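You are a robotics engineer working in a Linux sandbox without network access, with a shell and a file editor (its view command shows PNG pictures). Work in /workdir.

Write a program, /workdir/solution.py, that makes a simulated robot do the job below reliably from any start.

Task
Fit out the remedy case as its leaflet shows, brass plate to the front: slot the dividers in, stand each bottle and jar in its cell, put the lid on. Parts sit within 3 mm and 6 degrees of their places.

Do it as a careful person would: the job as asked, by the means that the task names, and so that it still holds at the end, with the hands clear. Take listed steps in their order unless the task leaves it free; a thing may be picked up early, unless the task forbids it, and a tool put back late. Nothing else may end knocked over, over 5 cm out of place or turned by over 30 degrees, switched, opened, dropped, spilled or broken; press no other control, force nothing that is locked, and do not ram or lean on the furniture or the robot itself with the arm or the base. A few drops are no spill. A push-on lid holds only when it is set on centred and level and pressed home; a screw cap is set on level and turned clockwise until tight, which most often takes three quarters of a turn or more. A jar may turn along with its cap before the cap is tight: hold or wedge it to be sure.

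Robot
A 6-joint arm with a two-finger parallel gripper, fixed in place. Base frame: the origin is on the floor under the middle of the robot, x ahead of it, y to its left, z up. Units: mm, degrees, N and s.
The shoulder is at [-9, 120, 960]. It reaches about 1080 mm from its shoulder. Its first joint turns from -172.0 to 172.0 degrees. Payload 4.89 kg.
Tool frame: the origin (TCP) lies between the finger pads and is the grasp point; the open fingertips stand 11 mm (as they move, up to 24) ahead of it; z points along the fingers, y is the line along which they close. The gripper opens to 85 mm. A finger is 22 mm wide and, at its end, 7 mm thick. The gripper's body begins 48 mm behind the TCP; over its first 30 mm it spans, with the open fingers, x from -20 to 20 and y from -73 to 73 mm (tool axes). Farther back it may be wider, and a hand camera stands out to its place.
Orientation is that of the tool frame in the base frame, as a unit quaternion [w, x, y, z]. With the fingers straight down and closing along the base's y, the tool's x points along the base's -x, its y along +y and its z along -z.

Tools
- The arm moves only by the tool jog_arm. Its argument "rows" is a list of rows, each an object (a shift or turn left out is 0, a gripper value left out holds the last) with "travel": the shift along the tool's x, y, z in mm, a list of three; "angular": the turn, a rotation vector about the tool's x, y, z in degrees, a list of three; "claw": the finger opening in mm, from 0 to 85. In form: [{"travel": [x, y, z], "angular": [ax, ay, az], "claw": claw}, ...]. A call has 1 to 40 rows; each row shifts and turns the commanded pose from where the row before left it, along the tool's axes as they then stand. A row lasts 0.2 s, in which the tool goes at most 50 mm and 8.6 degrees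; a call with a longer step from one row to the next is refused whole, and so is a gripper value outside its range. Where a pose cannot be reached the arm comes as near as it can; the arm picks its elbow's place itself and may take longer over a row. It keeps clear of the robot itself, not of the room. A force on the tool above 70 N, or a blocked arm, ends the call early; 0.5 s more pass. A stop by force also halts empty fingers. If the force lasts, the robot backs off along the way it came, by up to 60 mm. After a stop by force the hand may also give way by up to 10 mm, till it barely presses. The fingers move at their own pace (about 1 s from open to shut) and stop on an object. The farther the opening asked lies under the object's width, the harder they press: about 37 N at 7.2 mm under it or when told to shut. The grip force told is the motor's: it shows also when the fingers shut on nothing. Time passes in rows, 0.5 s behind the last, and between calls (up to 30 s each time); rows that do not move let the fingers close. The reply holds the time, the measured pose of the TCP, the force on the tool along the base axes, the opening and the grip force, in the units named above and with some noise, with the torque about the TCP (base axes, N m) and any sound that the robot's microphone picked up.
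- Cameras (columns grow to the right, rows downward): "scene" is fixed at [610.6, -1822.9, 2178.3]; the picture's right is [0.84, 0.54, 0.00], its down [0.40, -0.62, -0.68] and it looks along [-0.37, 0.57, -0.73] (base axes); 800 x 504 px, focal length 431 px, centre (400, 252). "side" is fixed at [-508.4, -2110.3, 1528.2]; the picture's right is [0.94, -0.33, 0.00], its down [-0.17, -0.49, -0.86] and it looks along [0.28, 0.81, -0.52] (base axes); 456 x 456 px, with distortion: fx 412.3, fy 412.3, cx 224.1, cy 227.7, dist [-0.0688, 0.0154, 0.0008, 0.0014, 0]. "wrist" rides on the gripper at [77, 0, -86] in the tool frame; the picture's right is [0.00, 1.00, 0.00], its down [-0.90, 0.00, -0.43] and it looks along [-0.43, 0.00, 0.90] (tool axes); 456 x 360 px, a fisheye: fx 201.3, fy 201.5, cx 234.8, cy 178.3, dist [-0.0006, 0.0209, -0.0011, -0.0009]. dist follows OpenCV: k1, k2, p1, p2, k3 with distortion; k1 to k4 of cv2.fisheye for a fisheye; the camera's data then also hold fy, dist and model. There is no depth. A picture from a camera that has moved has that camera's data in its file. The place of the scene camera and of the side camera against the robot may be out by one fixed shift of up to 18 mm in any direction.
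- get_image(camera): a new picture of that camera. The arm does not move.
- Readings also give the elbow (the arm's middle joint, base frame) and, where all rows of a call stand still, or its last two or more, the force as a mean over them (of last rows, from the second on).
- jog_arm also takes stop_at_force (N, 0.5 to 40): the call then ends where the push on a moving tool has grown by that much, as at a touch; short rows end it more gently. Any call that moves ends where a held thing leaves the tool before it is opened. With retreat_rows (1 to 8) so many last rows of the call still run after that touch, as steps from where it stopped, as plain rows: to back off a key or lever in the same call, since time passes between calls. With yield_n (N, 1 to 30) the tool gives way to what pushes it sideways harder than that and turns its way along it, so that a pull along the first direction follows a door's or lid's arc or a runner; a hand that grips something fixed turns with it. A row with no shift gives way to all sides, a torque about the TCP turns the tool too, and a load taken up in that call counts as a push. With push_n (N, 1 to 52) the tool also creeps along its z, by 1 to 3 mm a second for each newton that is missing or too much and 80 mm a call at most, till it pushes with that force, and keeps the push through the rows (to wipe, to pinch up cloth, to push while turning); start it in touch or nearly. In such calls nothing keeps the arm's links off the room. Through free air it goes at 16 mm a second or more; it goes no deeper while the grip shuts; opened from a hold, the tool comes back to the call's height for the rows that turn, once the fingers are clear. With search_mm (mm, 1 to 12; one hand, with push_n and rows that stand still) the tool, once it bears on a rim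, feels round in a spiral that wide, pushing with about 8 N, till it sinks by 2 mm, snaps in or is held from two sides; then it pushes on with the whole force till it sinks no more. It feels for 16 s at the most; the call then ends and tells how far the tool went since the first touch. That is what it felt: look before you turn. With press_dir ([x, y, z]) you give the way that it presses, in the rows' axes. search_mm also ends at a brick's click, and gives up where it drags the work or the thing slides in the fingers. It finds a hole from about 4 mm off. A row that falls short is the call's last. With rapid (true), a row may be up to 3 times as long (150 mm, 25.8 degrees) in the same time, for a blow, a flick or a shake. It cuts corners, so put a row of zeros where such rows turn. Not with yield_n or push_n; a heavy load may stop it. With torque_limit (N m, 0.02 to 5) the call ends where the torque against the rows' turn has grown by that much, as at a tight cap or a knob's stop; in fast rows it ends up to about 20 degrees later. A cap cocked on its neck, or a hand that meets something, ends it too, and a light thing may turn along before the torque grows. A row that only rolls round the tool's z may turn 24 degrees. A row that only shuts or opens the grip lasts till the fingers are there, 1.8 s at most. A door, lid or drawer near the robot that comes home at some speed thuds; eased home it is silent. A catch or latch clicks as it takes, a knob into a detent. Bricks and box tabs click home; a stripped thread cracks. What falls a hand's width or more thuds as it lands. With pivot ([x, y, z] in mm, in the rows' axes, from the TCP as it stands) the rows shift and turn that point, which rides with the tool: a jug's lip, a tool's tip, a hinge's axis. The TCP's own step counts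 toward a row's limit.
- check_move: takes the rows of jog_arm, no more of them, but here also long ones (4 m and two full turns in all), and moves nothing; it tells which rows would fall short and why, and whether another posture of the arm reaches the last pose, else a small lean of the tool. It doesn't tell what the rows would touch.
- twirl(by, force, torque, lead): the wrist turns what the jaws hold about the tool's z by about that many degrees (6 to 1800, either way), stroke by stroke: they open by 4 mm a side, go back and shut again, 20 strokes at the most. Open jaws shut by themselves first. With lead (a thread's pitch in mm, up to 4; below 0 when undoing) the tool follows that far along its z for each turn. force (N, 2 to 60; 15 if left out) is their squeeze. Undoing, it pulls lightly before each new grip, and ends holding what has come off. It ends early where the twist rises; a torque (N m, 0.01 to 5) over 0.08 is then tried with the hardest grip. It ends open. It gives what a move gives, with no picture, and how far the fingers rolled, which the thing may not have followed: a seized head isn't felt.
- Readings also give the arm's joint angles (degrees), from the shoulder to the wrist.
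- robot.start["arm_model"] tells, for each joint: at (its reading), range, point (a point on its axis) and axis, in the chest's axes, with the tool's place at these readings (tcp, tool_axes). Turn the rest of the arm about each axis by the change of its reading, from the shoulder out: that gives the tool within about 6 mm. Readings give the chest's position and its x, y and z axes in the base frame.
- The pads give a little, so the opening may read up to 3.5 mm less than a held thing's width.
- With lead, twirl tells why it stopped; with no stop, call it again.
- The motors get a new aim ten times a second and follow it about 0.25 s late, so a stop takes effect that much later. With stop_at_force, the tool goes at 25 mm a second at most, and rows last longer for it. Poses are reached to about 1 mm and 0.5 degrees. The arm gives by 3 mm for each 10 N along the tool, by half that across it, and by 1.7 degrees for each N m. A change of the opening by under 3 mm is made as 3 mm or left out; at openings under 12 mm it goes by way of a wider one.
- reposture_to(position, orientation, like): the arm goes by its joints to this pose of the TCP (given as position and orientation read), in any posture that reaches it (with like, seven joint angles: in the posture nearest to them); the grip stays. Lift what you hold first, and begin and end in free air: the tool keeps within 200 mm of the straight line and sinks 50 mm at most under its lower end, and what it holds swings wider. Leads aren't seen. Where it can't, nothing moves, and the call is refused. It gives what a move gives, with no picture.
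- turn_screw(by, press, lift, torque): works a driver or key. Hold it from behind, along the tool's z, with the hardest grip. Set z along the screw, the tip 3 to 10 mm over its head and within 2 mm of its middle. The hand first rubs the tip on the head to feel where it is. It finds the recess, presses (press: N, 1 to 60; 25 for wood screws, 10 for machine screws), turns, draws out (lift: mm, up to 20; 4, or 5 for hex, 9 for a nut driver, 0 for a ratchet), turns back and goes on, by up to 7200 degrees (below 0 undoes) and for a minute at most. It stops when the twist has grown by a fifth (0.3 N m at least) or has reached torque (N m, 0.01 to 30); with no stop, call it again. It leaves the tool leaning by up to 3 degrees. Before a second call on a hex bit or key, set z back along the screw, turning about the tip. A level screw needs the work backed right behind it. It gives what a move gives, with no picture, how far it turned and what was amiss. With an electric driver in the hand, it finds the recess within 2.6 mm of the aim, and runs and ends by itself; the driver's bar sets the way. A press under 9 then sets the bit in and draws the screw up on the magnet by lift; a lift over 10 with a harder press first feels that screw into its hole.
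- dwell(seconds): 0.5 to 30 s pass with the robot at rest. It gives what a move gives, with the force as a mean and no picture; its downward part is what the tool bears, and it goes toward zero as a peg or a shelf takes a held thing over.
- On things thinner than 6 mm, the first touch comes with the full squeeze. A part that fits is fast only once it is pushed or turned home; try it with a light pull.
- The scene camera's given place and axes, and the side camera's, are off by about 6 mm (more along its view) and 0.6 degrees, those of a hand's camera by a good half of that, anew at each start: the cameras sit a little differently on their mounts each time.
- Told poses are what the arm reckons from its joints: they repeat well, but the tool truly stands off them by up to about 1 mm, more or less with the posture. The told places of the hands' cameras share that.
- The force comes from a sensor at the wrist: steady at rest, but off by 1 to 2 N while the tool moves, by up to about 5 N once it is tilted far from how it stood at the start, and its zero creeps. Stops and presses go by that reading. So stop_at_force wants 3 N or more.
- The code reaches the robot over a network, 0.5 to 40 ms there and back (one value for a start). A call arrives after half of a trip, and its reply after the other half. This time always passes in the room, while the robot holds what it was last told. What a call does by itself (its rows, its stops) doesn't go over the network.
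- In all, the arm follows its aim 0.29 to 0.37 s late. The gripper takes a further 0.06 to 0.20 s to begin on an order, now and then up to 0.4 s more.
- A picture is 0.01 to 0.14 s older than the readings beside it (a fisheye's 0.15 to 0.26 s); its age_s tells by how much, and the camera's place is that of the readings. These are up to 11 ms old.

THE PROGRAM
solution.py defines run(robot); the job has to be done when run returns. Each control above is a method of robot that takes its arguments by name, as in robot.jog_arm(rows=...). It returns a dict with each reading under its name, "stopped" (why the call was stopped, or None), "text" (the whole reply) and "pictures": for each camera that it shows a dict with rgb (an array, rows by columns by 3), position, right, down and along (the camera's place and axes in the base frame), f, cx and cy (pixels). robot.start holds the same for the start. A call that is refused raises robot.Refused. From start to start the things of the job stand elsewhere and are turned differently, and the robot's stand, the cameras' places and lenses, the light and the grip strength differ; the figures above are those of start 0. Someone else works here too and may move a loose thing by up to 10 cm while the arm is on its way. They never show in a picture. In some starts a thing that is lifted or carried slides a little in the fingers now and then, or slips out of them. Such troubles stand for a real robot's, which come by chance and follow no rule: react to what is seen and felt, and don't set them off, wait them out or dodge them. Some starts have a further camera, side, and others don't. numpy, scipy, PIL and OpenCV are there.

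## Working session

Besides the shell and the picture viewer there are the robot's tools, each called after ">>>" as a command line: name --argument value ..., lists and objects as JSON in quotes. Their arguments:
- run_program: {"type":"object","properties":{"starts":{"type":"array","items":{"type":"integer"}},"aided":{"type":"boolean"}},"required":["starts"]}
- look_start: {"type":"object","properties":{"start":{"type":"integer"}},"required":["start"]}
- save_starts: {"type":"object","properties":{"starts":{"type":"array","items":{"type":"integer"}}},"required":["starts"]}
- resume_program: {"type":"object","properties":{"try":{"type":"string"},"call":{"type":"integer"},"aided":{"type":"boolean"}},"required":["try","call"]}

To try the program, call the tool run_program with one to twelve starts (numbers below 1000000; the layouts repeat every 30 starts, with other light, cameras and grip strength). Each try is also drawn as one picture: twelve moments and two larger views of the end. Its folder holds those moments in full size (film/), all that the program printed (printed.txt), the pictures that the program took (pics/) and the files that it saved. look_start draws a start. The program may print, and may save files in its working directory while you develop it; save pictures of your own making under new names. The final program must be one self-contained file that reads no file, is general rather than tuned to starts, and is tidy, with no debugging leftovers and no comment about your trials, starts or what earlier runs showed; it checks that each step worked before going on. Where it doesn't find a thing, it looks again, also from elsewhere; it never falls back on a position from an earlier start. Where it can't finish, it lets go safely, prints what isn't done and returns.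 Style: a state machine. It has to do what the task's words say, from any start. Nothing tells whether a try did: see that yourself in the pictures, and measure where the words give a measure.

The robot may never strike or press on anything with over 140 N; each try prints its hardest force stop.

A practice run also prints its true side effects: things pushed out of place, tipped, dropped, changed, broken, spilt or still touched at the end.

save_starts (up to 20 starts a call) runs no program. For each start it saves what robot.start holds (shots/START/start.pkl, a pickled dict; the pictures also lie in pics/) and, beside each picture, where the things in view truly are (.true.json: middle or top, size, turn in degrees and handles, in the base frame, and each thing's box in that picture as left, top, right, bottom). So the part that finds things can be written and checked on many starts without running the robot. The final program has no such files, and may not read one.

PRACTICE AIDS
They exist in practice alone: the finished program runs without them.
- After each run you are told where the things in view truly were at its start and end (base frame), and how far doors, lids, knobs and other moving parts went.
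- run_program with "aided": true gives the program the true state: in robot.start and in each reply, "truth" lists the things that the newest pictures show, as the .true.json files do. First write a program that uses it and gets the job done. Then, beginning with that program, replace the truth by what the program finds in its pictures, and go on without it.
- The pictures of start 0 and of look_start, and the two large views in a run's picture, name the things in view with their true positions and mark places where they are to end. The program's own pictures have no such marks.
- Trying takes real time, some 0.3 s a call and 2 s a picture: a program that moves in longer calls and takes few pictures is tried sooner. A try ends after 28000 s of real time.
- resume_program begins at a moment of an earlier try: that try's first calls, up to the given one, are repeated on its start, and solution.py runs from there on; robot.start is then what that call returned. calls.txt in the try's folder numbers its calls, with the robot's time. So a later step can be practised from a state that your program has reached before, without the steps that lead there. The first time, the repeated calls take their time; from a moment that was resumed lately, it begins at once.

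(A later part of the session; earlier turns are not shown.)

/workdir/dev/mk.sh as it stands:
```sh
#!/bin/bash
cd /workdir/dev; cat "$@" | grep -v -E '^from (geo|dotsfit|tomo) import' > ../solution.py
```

```bash
cd /workdir; ls; wc -l src/*.py; cat src/mk.sh; cat src/a_head.py src/b_geom.py src/c_vision.py
```

```text
dev
pics
runs
shots
solution.py
src
start0
v
   15 src/a_head.py
   51 src/b_geom.py
  244 src/c_vision.py
    9 src/cals.py
  165 src/d_things.py
  129 src/e_arm.py
  178 src/f_parts.py
  326 src/g_job.py
   26 src/lib.py
   12 src/t_cal.py
   11 src/t_case.py
   22 src/t_dims.py
   32 src/t_dims2.py
   19 src/t_dims3.py
   29 src/t_h.py
    9 src/t_h2.py
   14 src/t_prof.py
   15 src/t_r.py
   13 src/t_scan.py
   11 src/t_v1.py
   28 src/t_v2.py
   15 src/t_v3.py
   12 src/t_v4.py
   28 src/t_v5.py
   24 src/t_v6.py
   30 src/t_v7.py
   54 src/x_dev.py
   18 src/x_reach.py
 1539 total
#!/bin/bash
cd /workdir/src; cat [a-g]_*.py "$@" > ../solution.py; python -c "import ast;ast.parse(open('/workdir/solution.py').read())"
"""Fit out the remedy case: short dividers, long divider, bottles, jars, lid.

Everything is found with the wrist camera, by matching known outlines to the edges in its pictures.
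Poses are 4 x 4 matrices in the base frame; units are mm, degrees and N. A thing's own frame has its
origin in the middle of its underside, z up. The case's x points from its brass plate to its back.
"""
from dataclasses import dataclass

import cv2
import numpy as np
from numpy.linalg import inv, norm
from scipy import ndimage
from scipy.optimize import least_squares, linear_sum_assignment
from scipy.spatial.transform import Rotation


# ---------------------------------------------------------------------------------------------- poses

X, Y, Z = np.eye(3)


def frame(at=(0, 0, 0), yaw=0.0, pitch=0.0, roll=0.0):
    pose = np.eye(4)
    pose[:3, :3] = Rotation.from_euler('ZYX', [yaw, pitch, roll], degrees=True).as_matrix()
    pose[:3, 3] = at
    return pose


def nudge(step):
    """The pose for a shift and a rotation vector, given as six numbers."""
    pose = frame(step[:3])
    pose[:3, :3] = Rotation.from_rotvec(step[3:6], degrees=True).as_matrix()
    return pose


def difference(start, end):
    """Shift and rotation vector that lead from one pose to another, in the first one's axes."""
    step = inv(start) @ end
    return np.r_[step[:3, 3], Rotation.from_matrix(step[:3, :3]).as_rotvec(degrees=True)]


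def carry(pose, points):
    return np.asarray(points, float) @ pose[:3, :3].T + pose[:3, 3]


def origin(pose):
    return pose[:3, 3]


def heading(pose):
    return np.degrees(np.arctan2(-pose[0, 1], pose[1, 1]))


def raised(pose, by):
    return frame(by * Z) @ pose


def gap(one, other):
    """Level distance between two poses."""
    return norm(origin(one)[:2] - origin(other)[:2])


def hand(at, yaw=0.0, tilt=0.0, roll=0.0):
    """Tool pose with the fingers down. A positive tilt lowers the camera's side."""
    return frame(at, yaw, -tilt, roll) @ np.diag([-1.0, 1.0, -1.0, 1.0])


# --------------------------------------------------------------------------------------------- vision

FINGER_CORNER = (11.0, 0.0, 26.0)           # in the tool frame; the hand hides what lies below it in a picture
BRIGHTER = np.array([1.0, 1.0, 1.0]) / 3    # how the log colour changes from a dark box to its surroundings
DARKER = None
BLUER = np.array([-1.0, 0.0, 1.0])          # the same from pale wood to the mat
DARK = 16.0                                 # added to all colours, so that the grain in shadows counts for less
FAINT_EDGE = 0.03                           # change of log colour per pixel that counts half


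class View:
    """One picture of the wrist camera, a fisheye."""

    def __init__(self, picture, tool, correction):
        self.rgb = picture['rgb'].astype(np.float32) + DARK
        self.tool = tool
        self.focal = np.array([picture['f'], picture['fy']])
        self.centre = np.array([picture['cx'], picture['cy']])
        self.distortion = np.r_[picture['dist'][3::-1], 1.0]
        self.told = frame(picture['position'])
        axes = np.transpose([picture['right'], picture['down'], picture['along']])
        self.told[:3, :3] = Rotation.from_matrix(axes).as_matrix()
        self.pose = self.told @ nudge(correction)
        self.finger_row = self.project(carry(tool, FINGER_CORNER))[1]

    def project(self, points):
        local = (points - origin(self.pose)) @ self.pose[:3, :3]
        radius = np.hypot(local[..., 0], local[..., 1]) + 1e-9
        angle = np.arctan2(radius, local[..., 2])
        scale = angle * np.polyval(self.distortion, angle ** 2) / radius
        return local[..., :2] * scale[..., None] * self.focal + self.centre

    def shows(self, pixels, past_fingers=False):
        height, width = self.rgb.shape[:2]
        column, row = pixels[..., 0], pixels[..., 1]
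        inside = (column > 3) & (column < width - 4) & (row > 3) & (row < (height if past_fingers else self.finger_row))
        return inside & (norm((pixels - self.centre) / self.focal, axis=-1) < 1.08)

    def sample(self, pixels):
        """Colours at a grid or a list of pixels."""
        grid = pixels.reshape(len(pixels), -1, 2).astype(np.float32)
        colours = cv2.remap(self.rgb, grid, None, cv2.INTER_CUBIC, borderMode=cv2.BORDER_REPLICATE)
        return np.maximum(colours, DARK).reshape(*pixels.shape[:-1], 3)


@dataclass
class Edges:
    """Points on the edges of a thing, each with the edge's direction and the way out of the thing."""
    points: np.ndarray
    along: np.ndarray
    outward: np.ndarray

    def __add__(self, other):
        return Edges(np.vstack([self.points, other.points]), np.vstack([self.along, other.along]),
                     np.vstack([self.outward, other.outward]))

    def __getitem__(self, which):
        return Edges(self.points[which], self.along[which], self.outward[which])


def joined(edges):
    return sum(edges[1:], edges[0])


def line(start, end, outward, count):
    start, end = np.array(start, float), np.array(end, float)
    points = start + ((np.arange(count) + 0.5) / count)[:, None] * (end - start)
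    return Edges(points, np.tile((end - start) / norm(end - start), (count, 1)), np.tile(outward, (count, 1)))


def circle(centre, radius, count):
    angle = np.arange(count) * 2 * np.pi / count
    outward = np.c_[np.cos(angle), np.sin(angle), 0 * angle]
    return Edges(centre + radius * outward, np.cross(Z, outward), outward)


def side(half, height, outward):
    """The edge on one side of a level rectangle."""
    along = np.cross(Z, outward)
    middle = outward * np.r_[half, 0] + height * Z
    reach = along * np.r_[half, 0]
    return line(middle - reach, middle + reach, outward, 14)


def rectangle(half, height):
    return joined([side(half, height, outward) for outward in (X, Y, -X, -Y)])


def box_outline(half, height, steepest=np.inf):
    """Outline of a box, as a function of the place it is seen from; without far sides seen at too flat a slope."""
    def outline(eye):
        sides = []
        for outward in (X, Y, -X, -Y):
            beyond = abs(outward[:2]) @ half - outward @ eye
            edge = side(half, height if beyond > 0 else 0, outward)
            sides.append(edge if beyond < steepest * (eye[2] - height) else edge[:0])
        return joined(sides)
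    return outline


def cylinder_outline(radius, bottom, top, eye):
    """The two rims' visible halves and the two sides of an upright cylinder."""
    upper, lower = circle(top * Z, radius, 24), circle(bottom * Z, radius, 24)
    facing = upper.outward @ eye > radius
    edges = upper[~facing] + lower[facing]
    distance = norm(eye[:2])
    if distance > 1.5 * radius:
        for turn in np.array([-1, 1]) * np.degrees(np.arccos(radius / distance)):
            outward = carry(frame(yaw=turn), np.r_[eye[:2], 0] / distance)
            edges += line(radius * outward + bottom * Z, radius * outward + top * Z, outward, int((top - bottom) / 8))
    return edges


def edge_strength(slope, contrast):
    """Strength of a change of log colour: of any kind, or of the kind that contrast names."""
    return norm(slope, axis=-1) / np.sqrt(3) if contrast is None else np.maximum(slope @ contrast, 0)


def scan(views, edges, contrast, around, half, yaws=(0,), cell=2.0, count=1):
    """Try the level edges of a thing at every place in a window round a pose, in each of the yaws.

    Gives the best poses, each with its score between 0 and 1.
    """
    reach = np.ceil(norm(edges.points[:, :2], axis=1).max() / cell).astype(int) + 1
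    inner = np.ceil(np.array(half) / cell).astype(int)
    grid = cell * np.stack(np.meshgrid(*[np.arange(-n, n + 1) for n in inner + reach], [0], indexing='ij'), -1)[:, :, 0]
    slopes, maps = {}, {}
    for height in set(edges.points[:, 2]):
        slopes[height] = []
        for view in views:
            pixels = view.project(carry(around, grid + height * Z))
            flat = cv2.GaussianBlur(np.log(view.sample(pixels)), (0, 0), 0.8)
            slopes[height].append((np.gradient(flat, axis=0), np.gradient(flat, axis=1), view.shows(pixels)))

    def edge_map(height, direction):
        if (height, direction) not in maps:
            cos, sin = np.cos(direction * np.pi / 12), np.sin(direction * np.pi / 12)
            total, seen = 0, 0
            for down, right, shown in slopes[height]:
                across = edge_strength(cos * down + sin * right, contrast)
                strength = np.maximum(across - edge_strength(cos * right - sin * down, None), 0)
                total, seen = total + shown * np.sqrt(strength / (strength + 2 * FAINT_EDGE)), seen + shown
            maps[height, direction] = (total / np.maximum(seen, min(len(views), 1.3))).astype(np.float32) ** 2
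        return maps[height, direction]

    quarters = np.rint(np.arctan2(edges.outward[:, 1], edges.outward[:, 0]) * 2 / np.pi + 0.01).astype(int) % 4
    scores = []
    for yaw in yaws:
        turn = frame(yaw=yaw)
        cells = np.rint(carry(turn, edges.points)[:, :2] / cell).astype(int) + reach
        outward = carry(turn, edges.outward)
        directions = np.rint(np.arctan2(outward[:, 1], outward[:, 0]) * 12 / np.pi).astype(int) % 24
        sums = np.zeros((4, *(2 * inner + 1)), np.float32)
        for (i, j), height, direction, quarter in zip(cells, edges.points[:, 2], directions, quarters):
            sums[quarter] += edge_map(height, direction)[i:i + sums.shape[1], j:j + sums.shape[2]]
        scores.append(np.prod(sums / np.bincount(quarters)[:, None, None] + 0.03, axis=0) ** 0.25)
    best, best_yaw = np.max(scores, axis=0), np.argmax(scores, axis=0)
    peaks = np.argwhere(best == ndimage.maximum_filter(best, int(20 / cell) | 1))
    peaks = sorted(peaks, key=lambda peak: -best[tuple(peak)])[:count]
    return [(around @ frame(np.r_[(peak - inner) * cell, 0], yaws[best_yaw[tuple(peak)]]), best[tuple(peak)])
            for peak in peaks]


class Crossings:
    """The edges that a picture shows near a thing's outline, looked for across that outline."""
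    STEP = 0.25

    def __init__(self, view, pose, outline, contrast, reach, past_fingers=False):
        edges = outline(carry(inv(pose), origin(view.pose)))
        self.expected = len(edges.points)
        edges = edges[view.shows(view.project(carry(pose, edges.points)), past_fingers)]
        self.view, self.points = view, edges.points
        self.pixels = view.project(carry(pose, edges.points))
        along = view.project(carry(pose, edges.points + 0.1 * edges.along)) - self.pixels
        along /= norm(along, axis=1, keepdims=True)
        outward = view.project(carry(pose, edges.points + 0.1 * edges.outward)) - self.pixels
        self.normal = along[:, ::-1] * [1, -1]
        self.normal *= np.where(np.sum(self.normal * outward, 1, keepdims=True) < 0, -1, 1)
        self.offsets = np.arange(-reach, reach + self.STEP / 2, self.STEP)
        self.peaks = np.zeros((len(self.points), len(self.offsets)))
        if len(self.points):
            lines = self.pixels[:, None] + self.offsets[:, None] * self.normal[:, None]
            colours = np.mean([view.sample(lines + k * along[:, None]) for k in (-1.5, -0.5, 0.5, 1.5)], axis=0)
            slope = ndimage.gaussian_filter1d(colours, 0.6 / self.STEP, axis=1, order=1, mode='nearest') / self.STEP
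            slope /= 0.75 * ndimage.maximum_filter1d(colours, 25, axis=1)
            strength = edge_strength(slope, contrast)
            is_peak = strength == ndimage.maximum_filter1d(strength, 9, axis=1)
            doubt = FAINT_EDGE
            if contrast is not None:    # a box stands on plain ground: further edges just outside speak against it
                unrest = ndimage.maximum_filter1d(edge_strength(slope, None), 17, axis=1)
                doubt = doubt + 2 * ndimage.shift(unrest, (0, -20), order=0)
            self.peaks = is_peak * strength ** 2 / (strength ** 2 + doubt ** 2)

    def offset_at(self, pose):
        """How far, in pixels, each point moves across its edge when the thing has this pose."""
        return np.sum((self.view.project(carry(pose, self.points)) - self.pixels) * self.normal, axis=1)

    def support(self, width):
        """Peaks widened to bells, so that a point near an edge scores too."""
        bell = -0.5 * (np.arange(-3 * width, 3 * width + 1e-6, self.STEP) / width) ** 2
        return np.exp(ndimage.grey_dilation(np.log(self.peaks + 1e-6), structure=bell[None], mode='nearest'))

    def nearest(self):
        """Offset and weight of the best edge close to each point."""
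        weights = self.peaks * np.exp(-0.5 * self.offsets ** 2)
        return self.offsets[weights.argmax(1)], weights.max(1)


def fit(views, poses, outline, contrast, spread, pivot=(0, 0, 0), past_fingers=False):
    """Shift and turn a thing till its outline lies on the edges in the pictures.

    poses is its pose, or one pose for each view where it rides with the hand; spread is how far
    it may be off along and about each of its axes. Gives the correction, to be applied on the
    right of the pose, and the share of the outline that was found.
    """
    poses = np.broadcast_to(poses, (len(views), 4, 4))
    spread = np.array(spread, float)
    random = np.random.default_rng(0)

    def correction(step):
        return frame(pivot) @ nudge(step * spread) @ frame(-np.array(pivot))

    step, share = np.zeros(6), 0.0
    for reach, width, scatter in ((24, 1.5, 0.6), (6, 0.75, 0.12), (4, 0.5, 0.03)):
        found = [Crossings(view, pose @ correction(step), outline, contrast, reach, past_fingers)
                 for view, pose in zip(views, poses)]
        if sum(len(each.points) for each in found) < 0.3 * found[0].expected:
            return correction(step), 0.0
        slopes = np.stack([np.concatenate([each.offset_at(pose @ correction(step + 0.01 * axis)) / 0.01
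                                           for each, pose in zip(found, poses)]) for axis in np.eye(6)])
        support = np.vstack([each.support(width) for each in found])
        rows = np.arange(len(support))
        mean, cloud = np.zeros(6), scatter * np.eye(6)
        for size in (4000, 800, 400, 400, 400, 400):
            tries = mean + random.standard_normal((size, 6)) @ cloud
            columns = np.clip(np.rint((tries @ slopes + reach) / Crossings.STEP), 0, support.shape[1] - 1).astype(int)
            scores = support[rows, columns].mean(1) - 0.01 * np.sum((step + tries) ** 2, axis=1)
            best = tries[np.argsort(-scores)[:24]]
            mean, share = best[:6].mean(0), scores.max()
            cloud = np.linalg.cholesky(np.cov(best.T) + 1e-8 * np.eye(6)).T
        step = step + mean
    return correction(step), share
```

```bash
cd /workdir; cat src/d_things.py src/e_arm.py
```

```text
# --------------------------------------------------------------------------------------------- things

CASE_HALF = (49.0, 109.0)
CASE_FLOOR, CASE_SHOULDER, CASE_LIP = 10.0, 48.0, 57.0
CASE_OUTLINE = box_outline(CASE_HALF, CASE_SHOULDER, steepest=0.36)
LID_TOP = 51.0
LID_OUTLINE = box_outline(CASE_HALF, LID_TOP)

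# The leaflet's plan: name, cell (x, y in the case) and colour of each bottle, then of each jar.
# The dots on the floor of the case have the same colours.
RED, BLUE, YELLOW, GREEN, WHITE = (198, 72, 62), (75, 98, 145), (210, 155, 40), (92, 125, 62), (208, 180, 158)
VIOLET, ORANGE, PINK, AMBER, CORK = (110, 68, 120), (185, 85, 26), (200, 116, 124), (88, 52, 32), (145, 105, 75)
PLAN = (
    ('hawthorn bottle', (20, 80), RED), ('valerian bottle', (20, 40), BLUE), ('arnica bottle', (20, 0), YELLOW),
    ('thyme bottle', (20, -40), GREEN), ('yarrow bottle', (20, -80), WHITE),
    ('violet jar', (-20, 80), VIOLET), ('marigold jar', (-20, 40), ORANGE), ('sage jar', (-20, 0), GREEN),
    ('rose jar', (-20, -40), PINK), ('linden jar', (-20, -80), YELLOW),
)
DOTS = joined([circle((*cell, CASE_FLOOR), 11.0, 20) for _, cell, _ in PLAN])


@dataclass(frozen=True)
class VesselShape:
    """Shape of a bottle or jar: a body, a stopper on it, and a coloured disc on top."""
    radius: float
    foot: float
    shoulder: float
    stopper_radius: float
    neck: float
    height: float
    disc_radius: float
    label: float = None

    def outline(self, eye):
        body = cylinder_outline(self.radius, self.foot, self.shoulder, eye)
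        if self.label:
            band = circle(self.label * Z, self.radius, 24)
            body += band[band.outward @ eye > 2 * self.radius]
        for height in (self.neck, self.height):
            sight = body.points + (eye - body.points) * ((height - body.points[:, 2:]) / (eye[2] - body.points[:, 2:]))
            body = body[norm(sight[:, :2], axis=1) > self.stopper_radius + 1]
        return body + self.top_outline(eye)

    def top_outline(self, eye):
        stopper = cylinder_outline(self.stopper_radius, self.neck, self.height, eye)
        return stopper + circle(self.height * Z, self.disc_radius, 24)


BOTTLE = VesselShape(radius=15.9, foot=1.0, shoulder=47.0, stopper_radius=10.3, neck=60.0, height=78.0, disc_radius=10.3,
                label=43.5)
JAR = VesselShape(radius=16.5, foot=1.0, shoulder=52.0, stopper_radius=11.0, neck=63.0, height=80.0, disc_radius=8.9)


def hue(colour):
    """Colour without its brightness, as two numbers."""
    return np.log(colour) @ np.array([[1.0, -1.0, 0.0], [0.5, 0.5, -1.0]]).T


def vessel_colours(views, pose):
    """Colours seen on the top, the shoulder and the stopper's side of a vessel, as three lists."""
    patches = [[], [], []]
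    for view in views:
        eye = carry(inv(pose), origin(view.pose))
        angles = np.arctan2(eye[1], eye[0]) + np.radians([-50, -25, 0, 25, 50])
        facing = np.c_[np.cos(angles), np.sin(angles), 0 * angles]
        side_on = norm(eye[:2]) > 0.25 * (eye[2] - 70)
        for patch, radius, height in list(zip(patches, (4.0, 15.0, 10.5), (79.0, 53.0, 71.0)))[:2 + side_on]:
            pixels = view.project(carry(pose, radius * facing + height * Z))
            patch.extend(view.sample(pixels)[view.shows(pixels)])
    return [np.reshape(patch, (-1, 3)) for patch in patches]


def colour_miss(seen, expected):
    """How far patches of seen colours are from the expected ones. Glare and blur may only bleach a colour."""
    total, count = 0.0, 0.0
    for colours, wanted, weight in zip(seen, np.array(expected) + DARK, (2.0, 1.0, 1.0)):
        if len(colours):
            glare = colours.max(1) > 250
            pale = np.where(glare[:, None], 0.0, hue(np.array(WHITE) + DARK))
            hues, full = hue(colours) - pale, hue(wanted) - pale
            depth = np.clip(np.sum(hues * full, 1) / (np.sum(full * full, 1) + 1e-6), np.where(glare, 0.1, 0.65), 1.25)
            miss = np.minimum(norm((hues - depth[:, None] * full) * [1.0, 0.6], axis=1), 0.4)
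            trust = np.where(glare, 0.3, 1.0)
            total, count = total + weight * np.mean(trust * miss), count + weight * np.mean(trust)
    if not (len(seen[0]) and len(seen[1])):
        return 1.0
    darker = np.log(np.median(seen[0].sum(1)) / np.median(seen[1].sum(1)))
    wanted = np.log((sum(expected[0]) + 3 * DARK) / (sum(expected[1]) + 3 * DARK))
    return total / count + 0.15 * np.clip(max(wanted - darker - 0.25, darker - wanted - 0.5), 0, 0.5)


def find_dots(view, around, half, cell=3.0):
    """Pose of the empty case by the pattern of dots on its floor, and how well the colours agree (up to 1)."""
    reach, inner = int(90 / cell), np.ceil(np.array(half) / cell).astype(int)
    grid = cell * np.stack(np.meshgrid(*[np.arange(-n, n + 1) for n in inner + reach], [0], indexing='ij'), -1)[:, :, 0]
    pixels = view.project(carry(around, grid + CASE_FLOOR * Z))
    hues = cv2.GaussianBlur((hue(view.sample(pixels)) * view.shows(pixels)[..., None]).astype(np.float32), (0, 0), 1.0)
    spots = np.array([(*spot, 0) for _, spot, _ in PLAN] + [(x, y, 0) for x in (-20, 20) for y in (-60, -20, 20, 60)])
    pattern = hue(np.array([colour for *_, colour in PLAN]) + DARK)
    pattern = np.vstack([pattern - pattern.mean(0), np.zeros((8, 2))]).astype(np.float32)
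    best = (around, -1.0)
    for yaw in range(-180, 180, 4):
        cells = np.rint(carry(frame(yaw=yaw), spots)[:, :2] / cell).astype(int) + reach
        seen = np.stack([hues[i:i + 2 * inner[0] + 1, j:j + 2 * inner[1] + 1] for i, j in cells])
        seen -= seen.mean(0)
        match = np.einsum('kijc,kc->ij', seen, pattern) / np.sqrt(np.einsum('kijc,kijc->ij', seen, seen) + 0.1)
        peak = np.unravel_index(match.argmax(), match.shape)
        if match[peak] / norm(pattern) > best[1]:
            best = (around @ frame(np.r_[(peak - inner) * cell, 0], yaw), match[peak] / norm(pattern))
    return best


def calibrate(views, poses):
    """From views of the dots, each with the pose it gave: the case's pose and the camera's correction."""
    case, correction = poses[0], np.zeros(6)
    for _ in range(3):
        found = [Crossings(view, pose, lambda eye: DOTS, None, 4) for view, pose in zip(views, poses)]
        edges = [each.nearest() for each in found]

        def errors(unknown):
            misses = []
            for each, (offset, weight) in zip(found, edges):
                each.view.pose = each.view.told @ nudge(unknown[4:])
                misses.append((each.offset_at(case @ frame(unknown[:3], unknown[3])) - offset) * weight)
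            return np.concatenate(misses + [unknown[4:] / [4, 4, 4, 0.4, 0.4, 0.4]])

        solved = least_squares(errors, np.r_[0, 0, 0, 0, correction], loss='soft_l1', f_scale=0.5)
        case, correction = case @ frame(solved.x[:3], solved.x[3]), solved.x[4:]
        poses = [case] * len(views)
    return case, correction


def find_box(views, half, height, contrast, around, window, yaws):
    """Boxes of this size in a window round a pose, as (share of the outline found, pose), the best first."""
    found = []
    for guess, _ in scan(views, rectangle(half, height) + rectangle(half, 0), contrast, around, window, yaws, count=6):
        correction, share = fit(views, guess, box_outline(half, height), contrast, (8, 8, 0, 0, 0, 3))
        found.append((share, guess @ correction))
    return sorted(found, key=lambda each: -each[0])


PLATE_HEIGHT, PLATE_HALF_THICK = 40.0, 1.5


def plate_outline(half_length):
    """Outline of a divider, which is long along its x: both top edges and, seen from beside, the two ends."""
    def outline(eye):
        corners = np.array([[-half_length, 0, PLATE_HEIGHT], [half_length, 0, PLATE_HEIGHT]])
        edges = [line(*(corners + PLATE_HALF_THICK * outward), outward, 20) for outward in (Y, -Y)]
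        if abs(eye[1]) > 30:
            edges += [line(corner, corner - 24 * Z, outward, 5) for corner, outward in zip(corners, (-X, X))]
        return joined(edges)
    return outline


def plate_tip_outline(half_length):
    """What shows of a divider in the hand: the sides of its top edge, and the end that points away from the hand."""
    def outline(eye):
        tip = np.array([-half_length, 0, 0 if eye[0] < -half_length else PLATE_HEIGHT])
        top = np.array([[-half_length, 0, PLATE_HEIGHT], [0, 0, PLATE_HEIGHT]])
        sides = [line(*(top + PLATE_HALF_THICK * outward), outward, 8) for outward in (Y, -Y)]
        return joined(sides + [line(tip - 0.1 * Y, tip + 0.1 * Y, -X - Z * (tip[2] == 0), 10)])
    return outline


# ------------------------------------------------------------------------------------------------ arm

TIP = 24.0                                   # the shut fingertips stand this far ahead of the TCP
CAMERA = np.array([77.0, 0.0, -86.0])        # place of the wrist camera in the tool frame
HAND_CORNERS = np.array([(x, y, TIP) for x in (-11, 11) for y in (-30, 30)]
                        + [(x, y, -48) for x in (-20, 20) for y in (-73, 73)]
                        + [(105, y, -66) for y in (-25, 25)])
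HEADROOM = 104.0                             # over the mat, clear of all that stands on it


class Trouble(Exception):
    """A step did not work out."""


class Dropped(Trouble):
    """The held part has left the fingers."""


class Missing(Trouble):
    """A thing is not where it was expected."""


def drawn_back(pose, by):
    """The pose, shifted toward the robot."""
    return frame(-by * np.r_[origin(pose)[:2], 0] / norm(origin(pose)[:2])) @ pose


class Arm:
    """Moves the tool along straight lines between poses and takes pictures."""

    def __init__(self, robot):
        self.robot = robot
        self.note(robot.start)
        self.aim = self.pose                # the commanded pose, from which rows are counted
        self.correction = np.zeros(6)       # of the camera's told place, in its own axes
        self.table = 750.0
        self.load = np.zeros((0, 3))        # corners of the held part in the tool frame

    def note(self, reply):
        self.pose = frame(reply['position'])
        self.pose[:3, :3] = Rotation.from_quat(np.roll(reply['orientation'], -1)).as_matrix()
        self.opening = reply['opening']

    def rows(self, way, step, turn=8.0):
        rows, start = [], self.aim
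        for end in way:
            change = difference(start, end)
            count = int(np.ceil(max(norm(change[:3]) / step, norm(change[3:]) / turn) - 1e-4))
            for i in range(count):
                part = difference(nudge(change * i / count), nudge(change * (i + 1) / count))
                rows.append({'travel': part[:3].tolist(), 'angular': part[3:].tolist()})
            start = end
        return rows or [{}]

    def reaches(self, *way):
        rows = self.rows(way, 400.0, 60.0)
        return 'every row is in reach' in self.robot.check_move(rows=rows)['text']

    def move(self, *way, step=40.0, turn=8.0, touch=None, opening=None, rest=0):
        """Go through the poses, at most step mm a row. With touch, stop at that force and tell whether it came."""
        rows = self.rows(way, step, turn) + [{}] * rest
        if opening is not None:
            rows[0] = dict(rows[0], claw=opening)
        for first in range(0, len(rows), 40):
            reply = self.robot.jog_arm(rows=rows[first:first + 40], **({'stop_at_force': touch} if touch else {}))
            self.note(reply)
            stopped = reply['stopped'] or next((key for key in reply if key.startswith('out of reach')), None)
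            if stopped:
                self.aim = self.pose
                if 'left the tool' in stopped:
                    raise Dropped('the part slipped out of the fingers')
                if 'as much as was asked' in stopped:
                    return True
                raise Trouble(stopped)
        self.aim = way[-1]
        lag = difference(self.aim, self.pose)
        if not touch and (norm(lag[:3]) > 1.2 or norm(lag[3:]) > 0.7):
            self.aim = self.pose
        return False

    def settle(self, pose):
        """Take up what the arm falls short of a pose in free air."""
        for _ in range(4):
            lag = difference(pose, self.pose)
            if abs(lag[:3]).max() < 0.4 and abs(lag[3:]).max() < 0.3:
                break
            self.aim = self.aim @ nudge(0.7 * lag * (abs(lag) > 0.2))
            self.move(pose)

    def grip(self, opening):
        self.note(self.robot.jog_arm(rows=[{'claw': opening}]))

    def clear(self, pose):
        """The pose, raised as far as it takes to pass over everything with the hand and what it holds."""
        lowest = carry(pose, np.vstack([HAND_CORNERS, self.load]))[:, 2].min()
        return raised(pose, max(0.0, self.table + HEADROOM - lowest))

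    def route(self, pose, *beyond):
        """A way over everything to the place above a pose, from which the further poses are in reach; or None."""
        change = difference(self.aim, pose)
        for detour in (0.0, 70.0):
            way = [self.clear(self.aim @ nudge(change * share)) for share in (0, 0.25, 0.5, 0.75, 1)]
            way[1:4] = [drawn_back(each, detour) for each in way[1:4]]
            if self.reaches(*way, *beyond):
                return way
        return None

    def travel(self, pose, **options):
        way = self.route(pose)
        if way is None:
            raise Trouble('there is no way to a pose')
        self.move(*way, **options)

    def picture(self):
        return View(self.robot.get_image(camera='wrist')['pictures']['wrist'], self.pose, self.correction)

    def look(self, at, distance, yaw, tilt=0.0, roll=0.0, opening=None):
        """Picture of a point, along the fingers. Where that is out of reach, the hand leans back toward the robot."""
        outward = np.r_[at[:2], 0] / norm(at[:2])
        for lean in (0, 8, 16, 24, 32, 42):
            pose = nudge(np.r_[at, lean * np.cross(outward, Z)]) @ hand((0, 0, 0), yaw, tilt, roll)
            pose = pose @ frame(-CAMERA - distance * Z)
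            way = self.route(pose)
            if way:
                self.move(*way, opening=opening, rest=1)
                return self.picture()
        raise Trouble('no viewpoint is in reach')
```

```bash
cd /workdir; cat src/f_parts.py
```

```text
# ---------------------------------------------------------------------------------------------- parts

class Part:
    """A part of the job: where it is, where it belongs, and how it is seen, held and put in."""
    approach_opening = 20.0      # of the fingers round the part
    shut = 0.0                   # opening asked for to hold it
    well_in = 15.0               # this near its seat, it is guided the rest of the way
    seating_force = 5.0
    second_tries = ()            # shifts to try, one after another, where it does not go in

    def __init__(self, name, goal, half, height, width):
        self.name, self.goal, self.height, self.width = name, goal, height, width
        self.corners = np.array([(x, y, 0) for x in (-half[0], half[0]) for y in (-half[1], half[1])])
        self.pose = None         # where it stands, or stood when it was picked up
        self.done = False
        self.setbacks = 0

    def top(self, pose):
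        return carry(pose, self.height * Z)

    def show_pose(self, seat):
        """Where it is held for a last look before it goes in."""
        return seat

    def enter(self, arm, seat, held):
        """Bring it into the mouth of its seat. Gives the seat as felt, or None if it is blocked."""
        entry = raised(seat, CASE_LIP + 6 + arm.table - origin(seat)[2]) @ inv(held)
        if arm.move(entry, step=5.0, touch=5.0):
            return None
        arm.settle(entry)
        return seat


class Divider(Part):
    second_tries = ((0, 0.8), (0, -0.8), (1.5, 0), (-1.5, 0), (0, 1.5), (0, -1.5))

    def __init__(self, name, goal, half_length, rack, slot, grip_choices):
        super().__init__(name, goal, (half_length, PLATE_HALF_THICK), PLATE_HEIGHT, 3.2)
        self.half_length, self.rack, self.slot, self.grip_choices = half_length, rack, slot, grip_choices
        self.outline = plate_outline(half_length)

    def look(self, arm):
        return arm.look(self.top(self.pose), 150.0, heading(self.pose), opening=self.approach_opening)

    def measure(self, views):
        correction, share = fit(views, self.pose, self.outline, None, (0, 3, 0, 0, 0, 1.5))
        return self.pose @ correction if share > 0.4 else None

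    def grips(self, others):
        """Deep grips that leave the fingers inside one cell of the case."""
        for along, tilt in self.grip_choices:
            slope, across = np.tan(np.radians(abs(tilt))), 22 * np.cos(np.radians(tilt))
            depth = min(24.0, (32 - across) / max(slope, 1e-3))
            toward_camera = 1.0 if tilt >= 0 else -1.0
            lowest_corner = (along + toward_camera * (depth * slope - across) / 2, 0, self.height - depth)
            yield hand(lowest_corner, 0, tilt) @ frame((-11 * toward_camera, 0, -TIP))

    def show_pose(self, seat):
        return seat @ frame((self.half_length - 20, 0, 0)) if self.half_length > 50 else seat @ frame((15, 0, 0))

    def measure_held(self, view, pose):
        correction, share = fit([view], pose, plate_tip_outline(self.half_length), DARKER, (3, 1.5, 2, 0, 1, 0),
                                pivot=(0, 0, 30))
        return correction if share > 0.4 else None

    def enter(self, arm, seat, held):
        """Dip the near end behind the lip, bring it up to the wall, and only then lower the far end."""
        dip = 6.0
        slant = np.degrees(np.arcsin(8.0 / self.half_length))

        def tool(inward, rise, slant):
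            at_lip = (inward - self.half_length, 0, CASE_LIP - CASE_FLOOR + rise)
            return seat @ frame(at_lip, pitch=-slant) @ frame((self.half_length, 0, -dip)) @ inv(held)

        entry = tool(2.5, dip + 6, slant)
        if arm.move(arm.clear(entry), step=20.0) or arm.move(entry, step=5.0, touch=5.0):
            return None
        arm.settle(entry)
        if arm.move(tool(2.5, 0, slant), step=1.5, touch=4.0):
            return None
        if arm.move(tool(-1.0, 0, slant), step=0.5, touch=4.0):
            seat = seat @ frame(difference(tool(-1.0, 0, slant) @ held, arm.pose @ held)[0] * X)
        way = [tool(-1.0, 0, slant * share) for share in (0.5, 0)] + [tool(0.0, -5, 0)]
        return None if arm.move(*way, step=1.5, turn=slant / 10, touch=5.0) else seat

    def measure_seated(self, views, seat):
        return fit(views, seat, self.outline, None, (0, 1.5, 6, 0, 3, 0), pivot=(0, 0, PLATE_HEIGHT))


class Vessel(Part):
    approach_opening = 40.0
    shut = 10.0
    well_in = 28.0
    second_tries = ((2, 0), (-2, 0), (0, 2), (0, -2), (4, 0), (-4, 0))

    def __init__(self, name, cell, colour):
        is_bottle = name.endswith('bottle')
        self.shape = BOTTLE if is_bottle else JAR
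        self.colours = (colour, AMBER, colour) if is_bottle else (colour, colour, CORK)
        super().__init__(name, frame((*cell, CASE_FLOOR)), (17, 17), self.shape.height, 2 * self.shape.stopper_radius)

    def look(self, arm):
        return arm.look(self.top(self.pose @ frame((-15, 0, 0))), 150.0, heading(self.pose),
                        opening=self.approach_opening)

    def measure(self, views):
        correction, share = fit(views, self.pose, self.shape.outline, None, (6, 6, 0, 0, 0, 0), past_fingers=True)
        pose = self.pose @ correction
        return pose if share > 0.38 and colour_miss(vessel_colours(views, pose), self.colours) < 0.3 else None

    def grips(self, others):
        """By the stopper, with the fingers turned away from close neighbours."""
        def room(yaw):
            fingers = carry(self.pose @ frame(yaw=yaw), [(0, 28, 0), (0, -28, 0)])[:, :2]
            return min([28.0] + [norm(fingers - origin(other)[:2], axis=1).min() for other in others])

        for tilt in (0, 10):
            yaw = max((0, 30, -30, 60, -60, 90), key=room)
            yield hand((0, 0, self.height - 16), yaw, tilt) @ frame(-TIP * Z)

    def measure_held(self, view, pose):
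        correction, share = fit([view], pose, self.shape.outline, None, (3, 1.5, 5, 1.5, 6, 0),
                                pivot=(0, 0, self.height - 8), past_fingers=True)
        return correction if share > 0.35 else None

    def measure_seated(self, views, seat):
        return fit(views, seat, self.shape.top_outline, None, (4, 4, 6, 0, 0, 0))


class Lid(Part):
    approach_opening = 40.0
    well_in = 4.5
    seating_force = 12.0
    second_tries = ((0, 0), (1.2, 0), (-1.2, 0), (0, 1.2), (0, -1.2), (2.4, 0), (-2.4, 0))

    def __init__(self):
        super().__init__('lid', frame(CASE_SHOULDER * Z), CASE_HALF, 87.0, 12.0)

    def look(self, arm):
        return arm.look(carry(self.pose, (0, 0, LID_TOP)), 240.0, heading(self.pose) - 90, opening=self.approach_opening)

    def measure(self, views):
        correction, share = fit(views, self.pose, LID_OUTLINE, BRIGHTER, (6, 6, 0, 0, 0, 3))
        return self.pose @ correction if share > 0.45 else None

    def grips(self, others):
        """By the handle, a round bar, so the hand may lean toward the robot."""
        for lean in (0, 10, 20):
            yield frame((0, 0, self.height - 6), pitch=-lean) @ hand((0, 0, 0), -90) @ frame((0, 0, 18 - TIP))

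    def measure_held(self, view, pose):
        correction, share = fit([view], pose, LID_OUTLINE, None, (3, 5, 5, 5, 5, 3), pivot=(0, 0, self.height - 6))
        return correction if share > 0.55 else None

    def measure_seated(self, views, seat):
        return fit(views, seat, LID_OUTLINE, None, (3, 3, 5, 2, 3, 2), pivot=(0, 0, LID_TOP))


@dataclass
class Rack:
    """A wooden block with slots for dividers; usual is where it tends to stand beside the case."""
    half: tuple
    height: float
    usual: tuple
    pose: np.ndarray = None


def all_parts():
    """The parts in the leaflet's order."""
    short_rack, long_rack = Rack((49.5, 76.0), 13.0, (36, 250, 0)), Rack((12.5, 109.0), 12.0, (128, 250, 0))
    short_grips = ((14, 0), (14, 10), (14, 20))
    long_grips = ((0, 0), (0, -20), (40, -20), (0, -35), (40, -35), (40, -45))
    parts = [Divider(f'short divider {n + 1}', frame((0, y, CASE_FLOOR)), 40.5, short_rack, frame((0, y, 3)), short_grips)
             for n, y in enumerate((-60, -20, 20, 60))]
    parts.append(Divider('long divider', frame(CASE_FLOOR * Z, -90), 100.5, long_rack, frame(3 * Z, -90), long_grips))
    return parts + [Vessel(*entry) for entry in PLAN] + [Lid()]
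```

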